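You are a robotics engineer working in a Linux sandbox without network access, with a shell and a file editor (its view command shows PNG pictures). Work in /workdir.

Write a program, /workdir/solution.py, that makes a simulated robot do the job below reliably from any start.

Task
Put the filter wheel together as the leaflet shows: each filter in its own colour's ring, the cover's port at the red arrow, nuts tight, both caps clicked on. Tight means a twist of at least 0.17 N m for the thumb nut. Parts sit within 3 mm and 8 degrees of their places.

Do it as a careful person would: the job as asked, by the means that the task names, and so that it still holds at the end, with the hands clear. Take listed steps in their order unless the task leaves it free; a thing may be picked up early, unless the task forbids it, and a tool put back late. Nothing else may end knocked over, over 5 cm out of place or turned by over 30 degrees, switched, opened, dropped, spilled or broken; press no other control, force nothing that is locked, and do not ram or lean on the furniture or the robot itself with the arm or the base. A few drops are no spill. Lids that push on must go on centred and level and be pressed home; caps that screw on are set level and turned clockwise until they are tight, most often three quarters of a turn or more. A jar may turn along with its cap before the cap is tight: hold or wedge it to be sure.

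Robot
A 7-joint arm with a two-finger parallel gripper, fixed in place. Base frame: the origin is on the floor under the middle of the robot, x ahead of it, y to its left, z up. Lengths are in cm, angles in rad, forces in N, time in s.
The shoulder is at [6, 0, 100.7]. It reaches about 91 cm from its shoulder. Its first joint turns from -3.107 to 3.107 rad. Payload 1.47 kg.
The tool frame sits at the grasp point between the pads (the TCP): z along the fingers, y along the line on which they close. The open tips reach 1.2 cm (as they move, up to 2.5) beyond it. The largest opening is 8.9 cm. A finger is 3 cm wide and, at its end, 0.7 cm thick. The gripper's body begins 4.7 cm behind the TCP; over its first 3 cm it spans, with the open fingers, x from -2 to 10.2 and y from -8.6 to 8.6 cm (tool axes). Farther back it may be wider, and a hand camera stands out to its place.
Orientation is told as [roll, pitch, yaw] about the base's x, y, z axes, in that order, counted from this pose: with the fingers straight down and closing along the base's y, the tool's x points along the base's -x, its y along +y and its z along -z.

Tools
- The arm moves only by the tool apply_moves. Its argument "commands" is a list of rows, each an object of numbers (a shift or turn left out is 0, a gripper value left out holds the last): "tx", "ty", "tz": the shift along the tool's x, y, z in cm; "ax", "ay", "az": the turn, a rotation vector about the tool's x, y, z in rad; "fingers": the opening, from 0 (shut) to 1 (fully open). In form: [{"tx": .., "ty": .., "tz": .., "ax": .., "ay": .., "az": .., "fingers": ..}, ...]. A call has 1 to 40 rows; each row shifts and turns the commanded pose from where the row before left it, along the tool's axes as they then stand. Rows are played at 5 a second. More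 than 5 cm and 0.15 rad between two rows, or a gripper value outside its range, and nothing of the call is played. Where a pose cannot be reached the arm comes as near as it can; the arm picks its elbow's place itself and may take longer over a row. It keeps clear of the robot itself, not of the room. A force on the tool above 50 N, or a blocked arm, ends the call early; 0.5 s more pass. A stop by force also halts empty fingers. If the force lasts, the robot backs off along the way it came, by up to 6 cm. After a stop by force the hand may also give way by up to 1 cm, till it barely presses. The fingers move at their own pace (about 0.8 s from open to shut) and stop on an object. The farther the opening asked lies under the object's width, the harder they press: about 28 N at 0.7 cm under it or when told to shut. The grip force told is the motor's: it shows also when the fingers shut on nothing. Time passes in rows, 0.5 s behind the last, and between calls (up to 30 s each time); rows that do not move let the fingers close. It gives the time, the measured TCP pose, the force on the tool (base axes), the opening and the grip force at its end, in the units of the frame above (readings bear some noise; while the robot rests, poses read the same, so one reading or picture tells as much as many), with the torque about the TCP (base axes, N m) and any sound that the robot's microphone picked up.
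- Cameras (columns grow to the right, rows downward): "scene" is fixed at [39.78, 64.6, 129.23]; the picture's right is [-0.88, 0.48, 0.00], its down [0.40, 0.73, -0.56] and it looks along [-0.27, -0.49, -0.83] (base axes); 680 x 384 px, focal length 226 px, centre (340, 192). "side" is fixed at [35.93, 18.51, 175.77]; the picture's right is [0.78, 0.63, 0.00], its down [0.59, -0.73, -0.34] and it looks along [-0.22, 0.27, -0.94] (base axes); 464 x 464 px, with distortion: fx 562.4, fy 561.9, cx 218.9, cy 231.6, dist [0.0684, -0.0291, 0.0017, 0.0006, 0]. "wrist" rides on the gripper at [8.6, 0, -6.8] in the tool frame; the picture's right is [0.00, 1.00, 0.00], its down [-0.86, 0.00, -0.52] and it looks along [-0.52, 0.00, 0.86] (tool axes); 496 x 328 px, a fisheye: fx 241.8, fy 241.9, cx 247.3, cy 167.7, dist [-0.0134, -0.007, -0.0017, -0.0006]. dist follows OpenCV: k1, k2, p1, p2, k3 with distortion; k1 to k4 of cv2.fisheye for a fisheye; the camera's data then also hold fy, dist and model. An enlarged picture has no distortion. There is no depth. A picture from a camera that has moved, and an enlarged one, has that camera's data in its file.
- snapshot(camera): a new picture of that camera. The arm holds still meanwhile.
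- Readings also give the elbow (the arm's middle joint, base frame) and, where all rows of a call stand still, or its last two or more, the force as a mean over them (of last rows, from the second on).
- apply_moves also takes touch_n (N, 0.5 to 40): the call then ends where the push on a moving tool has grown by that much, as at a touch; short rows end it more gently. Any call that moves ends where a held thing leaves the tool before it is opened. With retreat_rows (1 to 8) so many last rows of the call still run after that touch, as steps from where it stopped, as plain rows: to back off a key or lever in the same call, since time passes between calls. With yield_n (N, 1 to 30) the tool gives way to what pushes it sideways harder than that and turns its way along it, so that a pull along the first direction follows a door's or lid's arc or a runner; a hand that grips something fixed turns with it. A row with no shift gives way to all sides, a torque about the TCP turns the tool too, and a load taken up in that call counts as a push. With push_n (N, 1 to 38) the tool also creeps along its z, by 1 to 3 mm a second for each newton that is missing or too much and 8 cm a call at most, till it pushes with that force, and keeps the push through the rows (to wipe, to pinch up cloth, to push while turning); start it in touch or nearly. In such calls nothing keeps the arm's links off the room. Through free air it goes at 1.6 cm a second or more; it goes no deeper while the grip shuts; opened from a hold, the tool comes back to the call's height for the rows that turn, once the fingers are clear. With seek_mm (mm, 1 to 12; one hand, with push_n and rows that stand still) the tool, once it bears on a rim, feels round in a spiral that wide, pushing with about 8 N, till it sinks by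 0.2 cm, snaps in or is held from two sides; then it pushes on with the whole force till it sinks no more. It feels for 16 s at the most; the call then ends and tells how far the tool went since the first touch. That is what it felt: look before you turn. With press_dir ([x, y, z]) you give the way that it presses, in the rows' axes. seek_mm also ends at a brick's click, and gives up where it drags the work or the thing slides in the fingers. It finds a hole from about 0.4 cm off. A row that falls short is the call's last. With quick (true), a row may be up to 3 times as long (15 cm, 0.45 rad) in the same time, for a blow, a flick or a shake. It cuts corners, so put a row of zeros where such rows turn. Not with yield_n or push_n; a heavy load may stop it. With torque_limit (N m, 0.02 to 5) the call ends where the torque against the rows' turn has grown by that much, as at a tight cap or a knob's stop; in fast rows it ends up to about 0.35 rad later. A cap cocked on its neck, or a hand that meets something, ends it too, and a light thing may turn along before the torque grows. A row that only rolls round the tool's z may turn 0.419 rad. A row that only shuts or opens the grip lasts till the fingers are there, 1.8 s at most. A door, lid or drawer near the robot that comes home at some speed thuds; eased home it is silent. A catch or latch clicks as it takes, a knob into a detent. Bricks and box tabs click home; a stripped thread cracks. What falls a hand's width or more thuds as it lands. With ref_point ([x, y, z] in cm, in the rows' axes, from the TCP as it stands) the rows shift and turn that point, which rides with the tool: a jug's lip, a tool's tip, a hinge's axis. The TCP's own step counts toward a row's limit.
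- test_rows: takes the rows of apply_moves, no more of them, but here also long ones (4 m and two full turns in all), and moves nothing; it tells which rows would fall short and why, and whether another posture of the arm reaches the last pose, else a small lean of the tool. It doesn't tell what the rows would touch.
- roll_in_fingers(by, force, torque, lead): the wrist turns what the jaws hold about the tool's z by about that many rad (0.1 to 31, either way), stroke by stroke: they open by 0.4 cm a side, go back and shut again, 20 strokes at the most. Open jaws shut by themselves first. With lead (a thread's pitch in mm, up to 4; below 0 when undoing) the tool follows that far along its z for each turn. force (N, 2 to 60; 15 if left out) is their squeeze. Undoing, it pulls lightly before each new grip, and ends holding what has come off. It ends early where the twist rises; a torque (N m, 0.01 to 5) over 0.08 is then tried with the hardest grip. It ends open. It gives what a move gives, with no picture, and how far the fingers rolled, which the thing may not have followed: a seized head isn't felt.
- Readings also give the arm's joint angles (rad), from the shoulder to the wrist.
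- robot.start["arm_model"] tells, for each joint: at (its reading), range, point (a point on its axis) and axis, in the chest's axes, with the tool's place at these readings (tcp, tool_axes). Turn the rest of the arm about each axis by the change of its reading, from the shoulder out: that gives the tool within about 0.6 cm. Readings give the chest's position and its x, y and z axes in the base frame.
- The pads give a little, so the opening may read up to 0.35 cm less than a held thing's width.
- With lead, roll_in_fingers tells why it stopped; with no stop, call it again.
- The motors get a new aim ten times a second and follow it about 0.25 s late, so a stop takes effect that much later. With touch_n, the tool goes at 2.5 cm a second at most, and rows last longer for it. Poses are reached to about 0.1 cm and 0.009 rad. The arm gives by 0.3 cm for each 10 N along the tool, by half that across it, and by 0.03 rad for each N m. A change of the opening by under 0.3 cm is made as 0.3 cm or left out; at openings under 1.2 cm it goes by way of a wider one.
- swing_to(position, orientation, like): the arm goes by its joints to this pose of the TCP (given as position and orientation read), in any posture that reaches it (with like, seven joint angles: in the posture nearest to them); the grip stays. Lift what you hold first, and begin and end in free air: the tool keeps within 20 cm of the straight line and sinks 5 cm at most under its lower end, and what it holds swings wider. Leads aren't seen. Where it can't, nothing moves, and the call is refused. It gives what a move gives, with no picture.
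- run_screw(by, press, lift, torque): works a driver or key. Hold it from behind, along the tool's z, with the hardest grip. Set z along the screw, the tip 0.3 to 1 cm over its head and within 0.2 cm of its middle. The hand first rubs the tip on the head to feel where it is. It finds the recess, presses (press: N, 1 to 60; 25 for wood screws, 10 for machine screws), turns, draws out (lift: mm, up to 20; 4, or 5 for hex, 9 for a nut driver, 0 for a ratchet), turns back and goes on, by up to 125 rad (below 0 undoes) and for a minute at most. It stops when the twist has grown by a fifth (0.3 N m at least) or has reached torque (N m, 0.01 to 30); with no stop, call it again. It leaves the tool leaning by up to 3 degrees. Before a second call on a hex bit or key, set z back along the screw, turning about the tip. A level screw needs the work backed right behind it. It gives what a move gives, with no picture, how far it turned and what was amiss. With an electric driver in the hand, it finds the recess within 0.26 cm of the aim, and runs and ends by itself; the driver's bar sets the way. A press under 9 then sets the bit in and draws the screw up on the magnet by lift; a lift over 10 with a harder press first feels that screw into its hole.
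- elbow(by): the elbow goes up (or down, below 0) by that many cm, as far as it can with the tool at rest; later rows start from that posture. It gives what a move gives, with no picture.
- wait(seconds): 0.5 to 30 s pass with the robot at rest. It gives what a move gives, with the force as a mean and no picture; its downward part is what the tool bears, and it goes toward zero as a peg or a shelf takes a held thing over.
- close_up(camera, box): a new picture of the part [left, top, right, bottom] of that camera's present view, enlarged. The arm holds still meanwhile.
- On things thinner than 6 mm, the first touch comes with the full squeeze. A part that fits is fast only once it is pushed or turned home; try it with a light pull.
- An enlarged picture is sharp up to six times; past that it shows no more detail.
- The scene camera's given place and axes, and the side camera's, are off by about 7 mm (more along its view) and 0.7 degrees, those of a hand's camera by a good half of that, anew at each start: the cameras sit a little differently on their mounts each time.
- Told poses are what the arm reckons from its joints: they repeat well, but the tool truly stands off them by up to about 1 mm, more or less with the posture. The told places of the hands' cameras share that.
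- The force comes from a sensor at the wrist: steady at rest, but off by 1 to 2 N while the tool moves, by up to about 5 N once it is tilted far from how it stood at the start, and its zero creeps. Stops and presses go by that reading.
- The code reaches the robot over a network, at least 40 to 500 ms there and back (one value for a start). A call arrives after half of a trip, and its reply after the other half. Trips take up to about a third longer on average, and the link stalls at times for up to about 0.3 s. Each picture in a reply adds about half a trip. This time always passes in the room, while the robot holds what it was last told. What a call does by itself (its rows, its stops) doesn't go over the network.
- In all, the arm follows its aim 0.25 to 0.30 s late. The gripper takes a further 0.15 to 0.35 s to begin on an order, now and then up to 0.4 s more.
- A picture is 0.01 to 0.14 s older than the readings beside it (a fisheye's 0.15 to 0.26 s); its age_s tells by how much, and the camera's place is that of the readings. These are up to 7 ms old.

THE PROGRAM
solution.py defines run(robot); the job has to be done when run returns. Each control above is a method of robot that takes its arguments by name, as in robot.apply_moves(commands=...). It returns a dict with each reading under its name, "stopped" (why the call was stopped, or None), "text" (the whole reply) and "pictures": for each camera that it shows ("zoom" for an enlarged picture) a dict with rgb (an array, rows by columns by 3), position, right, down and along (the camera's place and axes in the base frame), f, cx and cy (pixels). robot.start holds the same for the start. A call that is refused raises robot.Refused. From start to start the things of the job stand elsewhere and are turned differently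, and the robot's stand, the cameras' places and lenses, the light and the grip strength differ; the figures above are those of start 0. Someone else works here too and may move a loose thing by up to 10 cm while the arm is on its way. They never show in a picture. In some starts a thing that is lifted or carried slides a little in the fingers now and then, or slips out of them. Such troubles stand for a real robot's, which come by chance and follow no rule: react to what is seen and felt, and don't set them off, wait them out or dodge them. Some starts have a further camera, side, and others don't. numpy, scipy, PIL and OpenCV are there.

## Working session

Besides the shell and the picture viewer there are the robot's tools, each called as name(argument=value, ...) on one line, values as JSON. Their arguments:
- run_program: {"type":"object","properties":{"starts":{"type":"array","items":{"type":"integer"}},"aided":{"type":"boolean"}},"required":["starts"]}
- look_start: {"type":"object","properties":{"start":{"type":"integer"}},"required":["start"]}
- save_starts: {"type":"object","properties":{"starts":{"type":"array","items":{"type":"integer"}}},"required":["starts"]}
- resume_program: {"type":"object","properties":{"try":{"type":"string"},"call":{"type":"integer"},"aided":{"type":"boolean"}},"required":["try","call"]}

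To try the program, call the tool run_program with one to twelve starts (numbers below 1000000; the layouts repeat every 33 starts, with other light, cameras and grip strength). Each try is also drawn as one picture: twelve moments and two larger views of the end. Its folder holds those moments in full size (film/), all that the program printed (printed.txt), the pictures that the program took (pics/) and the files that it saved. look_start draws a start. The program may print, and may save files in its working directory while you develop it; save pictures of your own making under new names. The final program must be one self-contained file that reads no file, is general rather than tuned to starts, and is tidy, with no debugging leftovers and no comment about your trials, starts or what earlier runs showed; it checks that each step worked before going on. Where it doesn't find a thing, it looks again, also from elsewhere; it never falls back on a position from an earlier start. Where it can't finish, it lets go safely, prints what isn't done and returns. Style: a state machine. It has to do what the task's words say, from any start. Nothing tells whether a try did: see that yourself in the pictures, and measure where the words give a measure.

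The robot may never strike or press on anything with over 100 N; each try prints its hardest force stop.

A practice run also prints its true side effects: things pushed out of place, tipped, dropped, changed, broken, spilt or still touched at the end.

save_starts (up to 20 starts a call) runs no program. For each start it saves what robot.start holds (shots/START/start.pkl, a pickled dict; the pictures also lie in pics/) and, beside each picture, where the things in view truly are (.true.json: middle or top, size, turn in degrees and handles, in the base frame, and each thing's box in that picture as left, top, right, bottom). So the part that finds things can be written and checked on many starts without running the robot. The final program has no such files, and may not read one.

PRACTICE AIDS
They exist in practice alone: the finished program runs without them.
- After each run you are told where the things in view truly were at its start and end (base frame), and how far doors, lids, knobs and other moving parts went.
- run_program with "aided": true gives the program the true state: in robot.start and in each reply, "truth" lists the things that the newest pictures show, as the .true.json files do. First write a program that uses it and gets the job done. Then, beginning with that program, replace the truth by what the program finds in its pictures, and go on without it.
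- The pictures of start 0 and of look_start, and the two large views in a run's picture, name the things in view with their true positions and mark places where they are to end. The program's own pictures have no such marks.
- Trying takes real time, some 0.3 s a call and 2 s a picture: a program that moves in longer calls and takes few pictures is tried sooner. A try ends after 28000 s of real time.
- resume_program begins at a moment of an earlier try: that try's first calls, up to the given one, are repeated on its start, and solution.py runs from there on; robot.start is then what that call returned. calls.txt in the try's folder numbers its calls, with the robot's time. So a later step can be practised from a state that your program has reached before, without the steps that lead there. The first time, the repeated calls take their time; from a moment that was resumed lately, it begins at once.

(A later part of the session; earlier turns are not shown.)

```bash
cd /workdir; cat src/30_vision.py src/40_arm.py
```

```text
# -------------------------------------------------------------------- vision

def camera_pose(picture):
    u, _, vt = np.linalg.svd(np.array([picture["right"], picture["down"], picture["along"]], float).T)
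    return Pose(picture["position"], u @ vt)


def to_pixels(lens, rays):
    """Directions in a camera's frame as pixels, for a pinhole or a fisheye."""
    off_axis = np.maximum(np.hypot(rays[..., 0], rays[..., 1]), 1e-9)
    if lens.get("model") == "fisheye":
        angle = np.arctan2(off_axis, rays[..., 2])
        spread = angle * np.polyval([*lens["dist"][::-1], 1], np.minimum(angle, 1.5) ** 2) / off_axis
    else:
        spread = 1 / np.maximum(rays[..., 2], 1e-3)
    return rays[..., :2] * spread[..., None] * [lens["f"], lens.get("fy", lens["f"])] + [lens["cx"], lens["cy"]]


def to_rays(lens, pixels):
    flat = (pixels - [lens["cx"], lens["cy"]]) / [lens["f"], lens.get("fy", lens["f"])]
    if lens.get("model") != "fisheye":
        return unit(np.c_[flat, np.ones(len(flat))])
    angle = bent = np.linalg.norm(flat, axis=1)
    for _ in range(4):
        angle = bent / np.polyval([*lens["dist"][::-1], 1], angle ** 2)
    return np.c_[unit(flat) * np.sin(angle)[:, None], np.cos(angle)]


class View:
    """A picture of the hand's camera, the tool's pose at that moment, and what is known to block the sight."""

    def __init__(self, picture, tool, mount, blockers):
        self.lens, self.tool, self.mount, self.blockers = picture, tool, mount, blockers
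        self.image = cv2.GaussianBlur(picture["rgb"].astype(np.float32), (0, 0), 1.0)
        self.size = np.array(self.image.shape[1::-1])

    @property
    def camera(self):
        return self.tool @ self.mount

    def behind(self, blockers):
        """The same view, with more things in the way."""
        view = copy.copy(self)
        view.blockers = self.blockers + list(blockers)
        return view

    def pixels(self, points):
        return to_pixels(self.lens, self.camera.inv(points))

    def sees(self, points):
        pixels = self.pixels(points)
        seen = ((pixels > 3) & (pixels < self.size - 4)).all(1) & (unit(self.camera.inv(points))[:, 2] > 0.55)
        for shape, pose in self.blockers:
            seen &= ~shape.hides(pose.inv(points), pose.inv(self.camera.p), 0.05)
        return seen

    def sample(self, pixels):
        grid = pixels.astype(np.float32)
        return cv2.remap(self.image, grid[..., 0], grid[..., 1], cv2.INTER_CUBIC, borderMode=cv2.BORDER_REPLICATE)

    def colours(self, points):
        """The colours of those points that are in sight."""
        points = points[self.sees(points)]
        return self.sample(self.pixels(points[None]))[0] if len(points) else np.zeros((0, 3))

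    def match(self, shape, pose, reach):
        """Seeks the shape's edges within `reach` cm of where `pose` puts them.

        Gives the points that were matched (part's frame), for each the normal of the plane through the camera
        and the edge found (camera's frame), their weights, and how many points were in sight.
        """
        rows = shape.edges(pose.inv(self.camera.p))
        own, tangents, chamfers, _ = rows[self.sees(pose(rows[:, 0]))].transpose(1, 0, 2)
        if len(own) < 3:
            return np.zeros((0, 3)), np.zeros((0, 3)), np.zeros(0), 0
        pixels = self.pixels(pose(own))
        along = unit(self.pixels(pose(own + 0.01 * tangents)) - pixels)
        across = along[:, ::-1] * [-1, 1]
        grain = np.median(np.linalg.norm(pose(own) - self.camera.p, axis=1)) / self.lens["f"]
        span = int(np.clip(reach / grain, 3, 40))
        steps = np.arange(-span - 1.5, span + 1.6, 0.5)
        lines = pixels[:, None] + steps[:, None] * across[:, None]
        profile = sum(self.sample(lines + side * along[:, None]) for side in (-2, 0, 2)) / 3
        slope = np.linalg.norm(profile[:, 4:] - profile[:, :-4], axis=2) / 2
        before, here, after, steps = slope[:, :-2], slope[:, 1:-1], slope[:, 2:], steps[3:-3]
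        merit = np.sqrt(here) * np.exp(-0.5 * (steps / (0.8 * span)) ** 2) * ((here >= before) & (here > after))
        best = np.arange(len(own)), merit.argmax(1)
        shift = 0.25 * (before[best] - after[best]) / np.minimum(before[best] - 2 * here[best] + after[best], -1e-6)
        found = pixels + (steps[best[1]] + np.clip(shift, -0.5, 0.5))[:, None] * across
        normals = unit(np.cross(to_rays(self.lens, found), to_rays(self.lens, found + along)))
        off = [np.abs(self.misses(points, normals, pose)[0]) for points in (own, own + chamfers)]
        own = own + chamfers * (off[1] < off[0])[:, None]
        good = (merit[best] > 0) & (here[best] > 1.2)
        weights = here[best] ** 2 / (here[best] ** 2 + 6) / np.hypot(0.008, 0.3 * grain) ** 2
        return own[good], normals[good], weights[good], len(own)

    def misses(self, own, normals, pose):
        """How far each matched point lies off its edge (cm), and the direction in which that is measured."""
        normals = normals @ self.camera.R.T
        return ((pose(own) - self.camera.p) * normals).sum(1), normals

    def plan(self, centre, span, grain):
        """The picture laid onto the level plane through `centre`, `span` cm each way, and where that is in sight."""
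        steps = np.arange(-round(span / grain), round(span / grain) + 1) * grain
        points = centre + np.stack([*np.meshgrid(steps, steps), np.zeros((len(steps),) * 2)], -1)
        shrink = grain * self.lens["f"] / np.linalg.norm(centre - self.camera.p)
        image = cv2.GaussianBlur(self.image, (0, 0), 0.5 * shrink) if shrink > 2 else self.image
        pixels = self.pixels(points).astype(np.float32)
        flat = cv2.remap(image, pixels[..., 0], pixels[..., 1], cv2.INTER_LINEAR, borderMode=cv2.BORDER_REPLICATE)
        coarse = points[::2, ::2]
        seen = self.sees(coarse.reshape(-1, 3)).reshape(coarse.shape[:2]).repeat(2, 0).repeat(2, 1)
        return flat, seen[:len(steps), :len(steps)]

    def edge_plan(self, centre, span, grain):
        """The plan's edge directions as two maps: the cosine and the sine of the doubled angle."""
        flat, seen = self.plan(centre, span, grain)
        dx, dy = (cv2.Sobel(flat, cv2.CV_32F, *order, scale=1 / 8) for order in ((1, 0), (0, 1)))
        xx, yy, xy = (dx * dx).sum(2), (dy * dy).sum(2), (dx * dy).sum(2)
        gain = seen / (xx + yy + (0.04 * flat.mean(2) + 1) ** 2)
        return np.dstack([(yy - xx) * gain, -2 * xy * gain]).astype(np.float32)


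class Fit:
    """A fitted pose, the share of the shape's edges that the pictures bear out, and how many were in sight."""

    def __init__(self, pose, support, count):
        self.pose, self.support, self.count = pose, support, count


def fit(views, shape, pose, slack, reaches=(0.3, 0.2, 0.12, 0.07, 0.05), prior=None, frame=np.eye(3)):
    """Moves a shape onto the edges in the views.

    `slack` tells how far it may stray from `prior` (or the first pose): three shifts and three turns in `frame`.
    """
    prior = prior or pose
    axes = np.kron(np.eye(2), frame)
    stiffness = axes @ np.diag(1 / np.square(np.maximum(slack, 1e-5))) @ axes.T
    for reach in reaches:
        matches = [(view, *view.match(shape, pose, reach)) for view in views]
        for _ in range(4):
            normal = stiffness.copy()
            push = stiffness @ np.r_[prior.p - pose.p, turn_of(prior.R @ pose.R.T)]
            for view, own, normals, weights, _ in matches:
                miss, direction = view.misses(own, normals, pose)
                weights = SHARED_ERROR * weights / (1 + miss ** 2 / ((0.25 * reach) ** 2 + 1 / weights))
                slopes = np.c_[direction, np.cross(own @ pose.R.T, direction)]
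                normal += (slopes.T * weights) @ slopes
                push -= slopes.T @ (weights * miss)
            step = np.linalg.solve(normal, push)
            pose = Pose(pose.p + step[:3], turn(step[3:]) @ pose.R)
    borne_out = count = 0
    for view in views:
        own, normals, _, seen = view.match(shape, pose, 0.15)
        grain = np.linalg.norm(pose.p - view.camera.p) / view.lens["f"]
        borne_out += np.sum(np.abs(view.misses(own, normals, pose)[0]) < max(0.035, 0.9 * grain))
        count += seen
    return Fit(pose, borne_out / max(count, 20), count)


def best_fit(views, shape, starts, slack, **options):
    return max((fit(views, shape, start, slack, **options) for start in starts), key=lambda result: result.support)


def peaks(scores, centre, grain, most):
    """The best places in a stack of score maps around `centre`, as (score, place, index of the map)."""
    best, which = np.max(scores, 0), np.argmax(scores, 0)
    found = []
    for _ in range(most):
        row, column = np.unravel_index(best.argmax(), best.shape)
        offset = np.array([column - best.shape[1] // 2, row - best.shape[0] // 2, 0]) * grain
        found.append((float(best[row, column]), centre + offset, which[row, column]))
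        cv2.circle(best, (int(column), int(row)), int(1.8 / grain), -9.0, -1)
    return found


def locate(view, shapes, centre, span, grain, most=1):
    """Searches `span` cm around `centre` for the level edges of any of the shapes; gives peaks."""
    edges = [shape.rows[~shape.rows[:, 3].any(1), :2] for shape in shapes]
    half = int(max(np.abs(rows[:, 0, :2]).max() for rows in edges) / grain) + 2
    heights = np.concatenate(edges)[:, 0, 2]
    bands = [np.round(rows[:, 0, 2] - heights.min()) for rows in edges]
    plans = {band: view.edge_plan(centre + heights[np.concatenate(bands) == band].mean() * UP, span + half * grain, grain)
             for band in np.unique(np.concatenate(bands))}
    scores = []
    for rows, levels in zip(edges, bands):
        column, row = (np.round(rows[:, 0, :2] / grain).astype(int) + half).T
        angles = 2 * np.arctan2(rows[:, 1, 1], rows[:, 1, 0])
        scores.append(0)
        for band in np.unique(levels):
            stencil = np.zeros((2 * half + 1, 2 * half + 1, 2), np.float32)
            np.add.at(stencil, (row, column), heading(angles)[:, :2] * (levels == band)[:, None] / len(rows))
            scores[-1] += cv2.matchTemplate(plans[band], stencil, cv2.TM_CCORR)
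    return peaks(scores, centre, grain, most)


def tint(colours):
    """Colours without their brightness: the direction tells the hue and the length the saturation."""
    red, green, blue = np.moveaxis(np.asarray(colours, float), -1, 0)
    return np.stack([red - (green + blue) / 2, 0.87 * (green - blue)], -1) / (np.max(colours, -1)[..., None] + 8)


def own_tint(colours):
    """The tint of a painted face, taken from the spots that glare has washed out least."""
    tints = tint(colours)
    strength = np.linalg.norm(tints, axis=1)
    return np.median(tints[strength >= np.median(strength)], axis=0)


def locate_leaflet(views, centre, bench_tint, paper_tint):
    """Seeks the leaflet's foot: bare bench before it and beside its ends, paper behind it. Gives (score, pose)."""
    grain, half, span = 0.5, 54, 55
    bare = []
    for view in views:
        flat, seen = view.plan(centre, span + half * grain, grain)
        to_paper, to_bench = (np.linalg.norm(tint(flat) - other, axis=2) for other in (paper_tint, bench_tint))
        bare.append(np.where(seen, np.clip(2 * (to_paper - to_bench) / np.linalg.norm(paper_tint - bench_tint), -1, 1), -9))
    bare = np.max(bare, 0)
    bare = np.where(bare < -1, 0, bare).astype(np.float32)
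    steps = np.arange(-half, half + 1) * grain
    cells, yaws, scores = np.stack([*np.meshgrid(steps, steps), np.zeros((len(steps),) * 2)], -1), np.radians(np.arange(0, 360, 2)), []
    for yaw in yaws:
        x, y, _ = np.moveaxis(upright((0, 0, 0), -yaw)(cells), -1, 0)
        beyond = np.abs(x) - Tent.HALF_WIDTH
        zones = (beyond < 0) & (y < 0) & (y > -3), (beyond < 0) & (y > 0) & (y < 3), (beyond > 0) & (beyond < 3) & (np.abs(y - 1) < 1)
        stencil = sum(sign * zone / zone.sum() for sign, zone in zip((1, -1, 0.6), zones))
        scores.append(cv2.matchTemplate(bare, stencil.astype(np.float32), cv2.TM_CCORR))
    score, place, index = peaks(scores, centre, grain, 1)[0]
    return score, upright(place, yaws[index]) @ Pose((0, Tent.HALF_DEPTH, 0))


def calibrate_on_fingers(view, opening):
    """Shifts the camera's mount (in place) so that the fingers stand where the view shows them."""
    view.blockers, mount = [], view.mount
    starts = [view.tool @ Pose(mount.R @ shift) for shift in itertools.product((-0.5, 0, 0.5), (-0.5, 0, 0.5), (-1, 0, 1))]
    best = best_fit([view], finger_edges(opening), starts, (0.8, 0.8, 0.8, 0, 0, 0), reaches=(0.4, 0.25, 0.12, 0.05), prior=view.tool)
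    if best.support > 0.7:
        mount.p = mount.p - view.tool.inv(best.pose.p)
    return best.support > 0.7


def calibrate_on_part(views, shape, pose):
    """Corrects the camera's mount (in place) from views of one resting part; gives the part's fit.

    The wrist turns between the views, which shows its axis. The fingertips' height is kept as it was found before.
    """
    mount = views[0].mount
    first, tips = Pose(mount.p, mount.R), 1.5 * UP
    fits = [fit([view], shape, pose, (1, 1, 1, 0.02, 0.02, 0.1), (0.5, 0.35, 0.2, 0.1)) for view in views]
    views, poses = ([item for item, result in zip(items, fits) if result.support > 0.6]
                    for items in (views, [result.pose for result in fits]))
    slack = np.r_[50, 50, 50, 0.004, 0.004, 5, 0.05, 0.05, 0.002, [0.01] * 3]
    arm_error = np.diag(1 / np.square([0.01] * 3 + [0.0004] * 3))
    for reach in (0.1, 0.07, 0.05):
        matches = [view.match(shape, start, reach) for view, start in zip(views, poses)]
        for _ in range(4):
            change = mount @ first.inv
            normal = np.diag(1 / slack ** 2)
            push = normal @ np.r_[0, 0, 0, np.cross(pose.R[:, 2], UP), tips - change(tips), -turn_of(change.R)]
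            for view, start, (own, normals, weights, _) in zip(views, poses, matches):
                weights = weights / (1 + view.misses(own, normals, start)[0] ** 2 * weights) * SHARED_ERROR
                miss, direction = view.misses(own, normals, pose)
                camera = np.c_[direction @ view.tool.R, np.cross(pose(own) - view.tool(tips), direction) @ view.tool.R]
                slopes = np.c_[direction, np.cross(own @ pose.R.T, direction), -camera]
                weighted = camera.T * weights
                shared = np.diag(weights) - weighted.T @ np.linalg.solve(weighted @ camera + arm_error, weighted)
                normal += slopes.T @ shared @ slopes
                push -= slopes.T @ shared @ miss
            step = np.linalg.solve(normal, push)
            pose = Pose(pose.p + step[:3], turn(step[3:6]) @ pose.R)
            before = [view.camera for view in views]
            mount.p, mount.R = tips + step[6:9] + turn(step[9:]) @ (mount.p - tips), turn(step[9:]) @ mount.R
            poses = [view.camera @ old.inv @ start for view, old, start in zip(views, before, poses)]
        poses = [fit([view], shape, start, (1, 1, 1, 0.05, 0.05, 0.05), (reach,)).pose for view, start in zip(views, poses)]
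    return fit(views, shape, pose, (1, 1, 1, 0.004, 0.004, 0.1), (0.07,))


# ----------------------------------------------------------------------- arm

class Trouble(Exception):
    """A step did not work out."""


class Arm:
    """Moves the tool between poses in the base frame, and keeps the arm's last reading."""

    FULL_OPENING = 8.9
    SWIVEL = 0.5  # keeps the elbow away from the robot's mast

    def __init__(self, robot):
        self.robot, self.reading, self.model = robot, robot.start, robot.start["arm_model"]
        self.chest = Pose(robot.start["chest position"], np.array(robot.start["chest axes"]).T)
        self.shoulder = self.chest(self.model["point"][1])
        self.aim = self.tool
        self.asked_opening = self.opening

    @property
    def tool(self):
        return Pose(self.reading["position"],
                    Rotation.from_euler("xyz", self.reading["orientation"]).as_matrix() @ FINGERS_DOWN)

    @property
    def opening(self):
        return self.reading["grip_width"]

    @property
    def joints(self):
        return np.array(self.reading["joint angles"])

    @property
    def force(self):
        return np.array(self.reading.get("mean force", self.reading["wrist_force"]))

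    def bearing(self, point):
        return np.arctan2(point[1] - self.shoulder[1], point[0] - self.shoulder[0])

    def reach(self, point):
        return np.linalg.norm((point - self.shoulder)[:2])

    def point(self, reach, bearing, z):
        return np.r_[self.shoulder[:2], z] + reach * heading(bearing)

    def forward(self, joints):
        """The tool's pose, and the elbow's swivel: how far it hangs to the right of the line to the wrist."""
        link, points = self.chest, []
        for point, axis, angle in zip(self.model["point"], self.model["axis"], joints - self.model["at"]):
            points.append(link(point))
            spin = turn(angle * unit(np.array(axis)))
            link = link @ Pose(point - spin @ point, spin)
        right = unit(np.cross(points[5] - points[1], UP))
        above = np.cross(right, unit(points[5] - points[1]))
        elbow = points[3] - points[1]
        return link @ Pose(self.model["tcp"], np.array(self.model["tool_axes"]).T), np.arctan2(elbow @ right, elbow @ above)

    @property
    def swivel(self):
        return self.forward(self.joints)[1]

    def posture(self, pose, swivel):
        """Joint angles for a pose with the elbow at that swivel; the last one may lie beyond its range."""
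        def error(joints):
            tool, now = self.forward(joints)
            return np.r_[(pose.p - tool.p) / 30, turn_of(pose.R @ tool.R.T), swivel - now]

        bearing = self.bearing(pose.p)
        joints = np.array([bearing - 0.5, 0.3, 0.6, 2.0, -0.2, 1.1, wrap(bearing - hand_yaw(pose) - np.pi)])
        for _ in range(25):
            miss = error(joints)
            if np.abs(miss).max() < 2e-3:
                break
            slopes = np.array([(miss - error(joints + 1e-4 * axis)) / 1e-4 for axis in np.eye(7)]).T
            joints = joints + np.clip(np.linalg.solve(slopes.T @ slopes + 1e-3 * np.eye(7), slopes.T @ miss), -0.3, 0.3)
        return joints

    def roll_free_yaw(self, point):
        """The hand's yaw at which the last joint stands in the middle of its range, with the tool at `point`."""
        yaw = self.bearing(point) - np.pi
        return yaw + self.posture(hand_down(point, yaw), self.SWIVEL)[6]

    def between(self, start, end, step, spin):
        """Poses from start to end, on an arc round the shoulder; the hand turns the way that its last joint allows."""
        a, b = hand_yaw(start), hand_yaw(end)
        twist = wrap(b - a)
        if abs(twist) > 0.3:
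            middles = [self.roll_free_yaw(pose.p) for pose in (start, end)]
            twist = wrap(middles[1] - middles[0]) + wrap(b - middles[1]) - wrap(a - middles[0])
        lean = turn_of(turn(-twist * UP) @ end.R @ start.R.T)
        first, last = (np.array([self.reach(pose.p), self.bearing(pose.p), pose.p[2]]) for pose in (start, end))
        length = np.linalg.norm((last - first) * [1, max(first[0], last[0]), 1])
        count = int(max(1, np.ceil(length / step), np.ceil((abs(twist) + np.linalg.norm(lean)) / spin)))
        return [Pose(self.point(*first + t * (last - first)), turn(t * twist * UP) @ turn(t * lean) @ start.R)
                for t in np.arange(1, count + 1) / count]

    def path(self, targets, step=4.0, spin=0.14, start=None):
        poses = [start or self.aim]
        for target in targets:
            poses += self.between(poses[-1], target, step, spin)
        return poses

    @staticmethod
    def rows(poses):
        steps = [a.inv @ b for a, b in zip(poses, poses[1:])]
        return [dict(zip(("tx", "ty", "tz", "ax", "ay", "az"), map(float, [*s.p, *turn_of(s.R)]))) for s in steps]

    def can_reach(self, *targets):
        poses = self.path(targets, step=15.0, spin=0.8)
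        return "would fall short" not in self.robot.test_rows(commands=self.rows(poses[:41]))

    def note(self, reading, aim=None):
        """Keeps a reading; tells whether the call ran to its end at `aim`."""
        self.reading = reading
        complete = aim is not None and not reading["stopped"] and "out of reach" not in reading["text"]
        self.aim = aim if complete else self.tool
        return complete

    def move(self, *targets, opening=None, step=4.0, still=0, **options):
        """Goes through the targets; False if a touch, a force or the arm's reach ended that early."""
        poses = self.path(targets, step)
        poses += [poses[-1]] * still
        for first in range(0, len(poses) - 1, 40):
            rows = self.rows(poses[first:first + 41])
            if opening is not None:
                self.asked_opening = opening
                rows[0]["fingers"] = float(opening / self.FULL_OPENING)
            if not self.note(self.robot.apply_moves(commands=rows, **options), poses[first + len(rows)]):
                return False
        return True

    def go(self, *targets, **options):
        """A move through free air that ends at rest."""
        for _ in range(3):
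            if not self.move(*targets, still=3, **options):
                raise Trouble("the arm did not get there: " + str(self.reading["stopped"] or "out of reach"))
            off = self.aim.inv @ self.tool
            lost = np.linalg.norm(off.p) > 0.16 or np.linalg.norm(turn_of(off.R)) > 0.012
            share = 1.0 if lost else 0.25
            self.aim = self.aim @ Pose(share * off.p, turn(share * turn_of(off.R)))
            if not lost:
                break
            targets = targets[-1:]

    def set_fingers(self, opening):
        self.asked_opening = opening
        self.note(self.robot.apply_moves(commands=[{"fingers": float(opening / self.FULL_OPENING)}, {"tz": 0.0}]), self.aim)

    def swing(self, pose):
        """Goes by the joints into the working posture; False if there is no way."""
        orientation = Rotation.from_matrix(pose.R @ FINGERS_DOWN).as_euler("xyz")
        like = np.clip(self.posture(pose, self.SWIVEL), *np.array(self.model["range"]).T)
        try:
            return self.note(self.robot.swing_to(position=pose.p.tolist(), orientation=orientation.tolist(), like=like.tolist()), pose)
        except self.robot.Refused:
            return False


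class Camera:
    """Takes views with the hand's camera."""

    def __init__(self, arm):
        self.arm, self.lens = arm, arm.robot.start["pictures"]["wrist"]
        self.told = arm.tool.inv @ camera_pose(self.lens)
        self.mount = Pose(self.told.p, self.told.R)

    def _view(self, picture):
        tool = Pose(self.arm.tool.p, camera_pose(picture).R @ self.told.R.T)
        return View(picture, tool, self.mount, [(hand_shape(self.arm.opening), tool)])

    def wide(self):
        return self._view(self.arm.robot.snapshot(camera="wrist")["pictures"]["wrist"])

    def close(self, points):
        """An enlarged view that holds those points, as far as they lie in the camera's sight."""
        size = np.array(self.lens["rgb"].shape[1::-1])
        rays = (self.arm.tool @ self.mount).inv(points)
        pixels = np.clip(to_pixels(self.lens, rays), size / 2 - [190, size[1] / 2], size / 2 + [190, size[1] / 2])
        middle, half = (pixels.max(0) + pixels.min(0)) / 2, np.maximum(np.ptp(pixels, axis=0) / 2 + 4, 35)
        box = np.r_[np.maximum(middle - half, 0), np.minimum(middle + half, size)]
        return self._view(self.arm.robot.close_up(camera="wrist", box=[int(v) for v in box])["pictures"]["zoom"])

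    def over(self, point, height, yaw):
        """The tool's pose at which the camera looks straight down on `point`."""
        axes = turn(yaw * UP) @ np.array([[0.0, 1, 0], [1, 0, 0], [0, 0, -1]])
        return Pose(point + height * UP, axes) @ self.mount.inv
```

```bash
cd /workdir; cat src/50_bench.py
```

```text
# --------------------------------------------------------------------- bench

class Part:
    """A part of the kit. Its pose is None while it is in the hand or lost."""

    def __init__(self, kind, pose, colour=None):
        self.kind, self.pose, self.colour = kind, pose, colour
        self.mounted = False


class Bench:
    """What is known of the bench: its height, the parts and the leaflet."""

    def __init__(self):
        self.height, self.leaflet, self.parts = None, None, []

    def all(self, kind):
        return [part for part in self.parts if part.kind is kind]

    def the(self, kind):
        return self.all(kind)[0]

    @property
    def known(self):
        return [part for part in self.parts if part.pose is not None]

    def lacks(self, kind):
        return sum(part.kind is kind for part in self.known) < KIT[kind]

    def obstacles(self, *without):
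        things = [(part.kind.shape, part.pose) for part in self.known if part not in without]
        return things + ([(LEAFLET, self.leaflet)] if self.leaflet else [])

    def clearance(self, points, *without):
        return min((shape.distance(pose.inv(points)).min() for shape, pose in self.obstacles(*without)), default=np.inf)

    @property
    def top(self):
        """The height of the highest part."""
        return max([self.height + STUD_TOP] + [part.pose.p[2] + part.kind.height for part in self.known])

    def note(self, kind, pose, colour=None):
        """Keeps a part that was seen: a new one, or one that has moved."""
        loose = [part for part in self.all(kind) if not part.mounted]
        if len(self.all(kind)) < KIT[kind]:
            self.parts.append(Part(kind, pose, colour))
        elif kind is FILTER and loose:
            min(loose, key=lambda part: np.linalg.norm(part.colour - colour)).pose = pose
        elif loose:
            self.move(min(loose, key=lambda part: part.pose is not None), pose)

    def move(self, part, pose):
        """Sets a part's pose; what is mounted goes along with the base."""
        if part.kind is BASE:
            for other in self.known:
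                if other.mounted:
                    other.pose = pose @ part.pose.inv @ other.pose
        part.pose = pose


class Scout:
    """Finds things with the hand's camera, and takes the hand across the bench without touching them."""

    LOOKOUT_RISE = 17.0  # of the camera, above the shoulder
    HEADROOM = 2.5

    def __init__(self, arm, camera, bench):
        self.arm, self.camera, self.bench = arm, camera, bench
        self.first_bearing = arm.bearing(arm.tool.p)

    # ---- moving about

    def cruise_height(self, load=None):
        """The tool's height at which the fingers, or the points of its load, pass over every part."""
        hang = 2.5 if load is None else max(2.5, load[:, 2].max())
        return self.bench.top + self.HEADROOM + hang

    def route(self, goal, load=None, start=None):
        """Waypoints to `goal`: up, across past the leaflet, and no further down than the cruise height."""
        start = start or self.arm.aim
        outline = hand_outline(6.0) if load is None else np.r_[hand_outline(6.0), load]
        low = self.cruise_height(load)
        start, goal = (pose.at_height(max(pose.p[2], low)) for pose in (start, goal))
        inner = self.arm.point(42.0, (self.arm.bearing(start.p) + self.arm.bearing(goal.p)) / 2, max(start.p[2], goal.p[2]))
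        ways = [[], [Pose(start.p, goal.R)], [Pose(goal.p, start.R)], [Pose(inner, start.R), Pose(inner, goal.R)],
                [pose.at_height(max(pose.p[2], self.bench.height + Tent.HEIGHT + 4)) for pose in (start, goal)]]
        if self.bench.leaflet is None:
            return [start, goal]

        def room(poses):
            return LEAFLET.distance(self.bench.leaflet.inv(np.concatenate([pose(outline) for pose in poses]))).min()

        enough = min(3.0, room([start, goal]) - 0.1)
        way = next((way for way in ways if room(self.arm.path([*way, goal], 5.0, 0.3, start)) > enough), ways[-1])
        return [start, *way, goal]

    def travel(self, goal, load=None, opening=None):
        self.arm.go(*self.route(goal, load), opening=opening)

    def take_posture(self):
        """High above the bench, swings the elbow to where it has room for all that follows."""
        bearing = np.clip(self.arm.bearing(self.arm.tool.p), 0.0, 1.3)
        stage = hand_down(self.arm.point(46.0, bearing, self.arm.shoulder[2] + 6), bearing - np.pi)
        self.arm.move(self.arm.aim.at_height(max(stage.p[2], self.arm.aim.p[2])), stage)
        self.arm.swing(stage)

    def hover(self, point, height, yaws=(0.0,)):
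        """Stands the tool over a point, at the first of the yaws (from the roll-free one) that can be reached."""
        for attempt in range(2):
            for yaw in yaws:
                goal = hand_down(point + height * UP, self.arm.roll_free_yaw(point) + yaw)
                if self.arm.can_reach(*self.route(goal)):
                    return self.travel(goal)
            if not attempt:
                self.take_posture()
        raise Trouble("the arm cannot get over that place")

    # ---- looking at one thing

    def fit_part(self, view, part, starts, slack, **options):
        return best_fit([view.behind(self.bench.obstacles(part))], part.kind.shape, starts, slack, **options)

    def confirm(self, part):
        """Takes a close look at where a part should rest and corrects its pose; False if it is not there."""
        pose, spin = part.pose, 0 if part.kind.is_round else 0.05
        view = self.camera.close(pose(part.kind.outline))
        for spread in ((0.0,), (-0.4, 0.0, 0.4)):
            starts = [pose.shifted([x, y, 0]) for x in spread for y in spread]
            result = self.fit_part(view, part, starts, (1, 1, 0.15, 0, 0, spin), reaches=(0.4, 0.25, 0.15, 0.08, 0.05))
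            if result.support > 0.65:
                self.bench.move(part, result.pose)
                return True
        return False

    # ---- searching

    def find_height(self, view):
        """Seeks the disc at all distances from the camera, which gives the bench's height."""
        rings = Shape()
        rings.rows = DISC.shape.rows[DISC.shape.points[:, 2] == DISC_TOP]
        yaws = np.radians(np.arange(0, 60, 10))
        shapes = [rings.at(upright((0, 0, 0), yaw)) for yaw in yaws]
        score, place, index = max((locate(view, shapes, view.camera.p - drop * UP, 0.7 * drop, 0.007 * drop)[0]
                                   for drop in 28 * 1.06 ** np.arange(15)), key=lambda peak: peak[0])
        if score > 0.45:
            pose = fit([view], DISC.shape, upright(place, yaws[index]), (2, 2, 3, 0, 0, 0.2), (0.6, 0.4, 0.3, 0.2)).pose
            result = fit([self.camera.close(pose(DISC.outline))], DISC.shape, pose, (1, 1, 1, 0, 0, 0.1))
            if result.support > 0.65:
                self.bench.height = result.pose.p[2]
                self.bench.note(DISC, result.pose)

    def find_large(self, view, kind):
        """Seeks the base, the disc or the cover; the disc's yaw comes out only to a sixth of a turn."""
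        yaws = np.radians(np.arange(0, 60 if kind is DISC else 360, 6))
        shapes = [kind.shape.at(upright((0, 0, 0), yaw)) for yaw in yaws]
        centre = np.r_[view.camera.p[:2], self.bench.height]
        for score, place, index in locate(view, shapes, centre, 0.7 * (view.camera.p[2] - centre[2]), 0.4, 3):
            rough = fit([view], kind.shape, upright(place, yaws[index]), (1, 1, 0.2, 0, 0, 0.1), (0.8, 0.5, 0.3, 0.2))
            if score > 0.3 and rough.support > 0.4 and rough.count > 0.5 * len(kind.shape.points):
                result = fit([self.camera.close(rough.pose(kind.outline))], kind.shape, rough.pose, (1, 1, 0.2, 0, 0, 0.1))
                if result.support > 0.65:
                    return self.bench.note(kind, result.pose)

    def identify(self, place):
        """Takes a close look at something round, and keeps it if it is one of the small parts."""
        view = self.camera.close(place + 3 * DUST_CAP.outline).behind(self.bench.obstacles())
        starts = [Pose(place + [x, y, 0]) for x, y in ((0, 0), (0.3, 0), (-0.3, 0), (0, 0.3), (0, -0.3))]
        fits = {kind: best_fit([view], kind.shape, starts, (1, 1, 0.1, 0, 0, 0), reaches=(0.3, 0.2, 0.1)) for kind in SMALL}
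        kind = max(fits, key=lambda kind: fits[kind].support)
        pose = fits[kind].pose
        face = pose(1.27 * heading(np.linspace(0, 2 * np.pi, 60)) + FILTER.height * UP)
        if fits[kind].support > 0.7 and view.sees(face).mean() > 0.8:
            self.bench.note(kind, pose, own_tint(view.colours(face)))

    def find_small(self, view):
        circles = [Shape().rim(kind.radius, 1.3, count=40) for kind in SMALL]
        centre = np.r_[view.camera.p[:2], self.bench.height]
        drop = view.camera.p[2] - centre[2]
        for score, place, _ in locate(view, circles, centre, 0.7 * drop, drop / 260, 24):
            if score > 0.5 and self.bench.clearance(place[None] + 0.5 * UP) > 0.5 and any(map(self.bench.lacks, SMALL)):
                self.identify(place)

    def find_leaflet(self, views):
        base, ring = self.bench.the(BASE).pose, heading(np.linspace(0, 2 * np.pi, 60))
        paper = np.concatenate([view.colours(base(7 * ring + BASE_TOP * UP)) for view in views])
        views = [view.behind(self.bench.obstacles()) for view in views]
        bench = np.concatenate([view.colours(base(14 * ring)) for view in views])
        score, pose = locate_leaflet(views, base.p, *(np.median(tint(colours), 0) for colours in (bench, paper)))
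        if score > 1.95:
            result = fit(views, LEAFLET, pose, (1, 1, 0, 0, 0, 0.03), (0.8, 0.6, 0.4, 0.3))
            self.bench.leaflet = result.pose if result.support > 0.5 else None

    def take_stock(self, view):
        """Seeks whatever the kit still lacks in a wide view taken from where the hand stands."""
        for kind in (BASE, DISC, COVER):
            if self.bench.lacks(kind):
                self.find_large(view.behind(self.bench.obstacles()), kind)
        if any(map(self.bench.lacks, SMALL)):
            self.find_small(view.behind(self.bench.obstacles()))

    def survey(self):
        """Looks the bench over from high up, working outwards from what is known, until nothing is missing."""
        bench, arm, views = self.bench, self.arm, []
        for sweep, reach in enumerate((52.0, 64.0, 42.0)):
            bearings = [b for b in self.first_bearing + np.radians(np.arange(-150, 151, 30) + 10 * sweep) if abs(b) < 2.1]
            left = list(bearings)
            while left and (any(map(bench.lacks, KIT)) or (bench.leaflet is None and len(views) < 6)):
                focus = np.mean([arm.bearing(part.pose.p) for part in bench.known] or [self.first_bearing])
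                bearing = left.pop(int(np.argmin(np.abs(np.array(left) - focus))))
                lookout = self.camera.over(arm.point(reach, bearing, arm.shoulder[2]), self.LOOKOUT_RISE, bearing - np.pi / 2)
                way = arm.aim.at_height(max(arm.aim.p[2], lookout.p[2] - 4)), lookout
                if not arm.can_reach(*way):
                    continue
                arm.go(*way)
                views.append(self.camera.wide())
                if bench.height is None:
                    self.find_height(views[-1])
                    if bench.height is None:
                        continue
                    left = [b for b in bearings if b != bearing]
                self.take_stock(views[-1])
                if bench.leaflet is None and not bench.lacks(BASE):
                    self.find_leaflet(views)
        return not any(map(bench.lacks, KIT))

    def seek_near(self, place):
        """Seeks what is missing around a place, from three sides, and then all over the bench."""
        for yaw in (0.0, 1.6, -1.6):
            self.hover(np.r_[place[:2], self.bench.height], 26.0, (yaw, 0.0))
            self.take_stock(self.camera.wide())
            if not any(map(self.bench.lacks, KIT)):
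                return True
        return self.survey()
```

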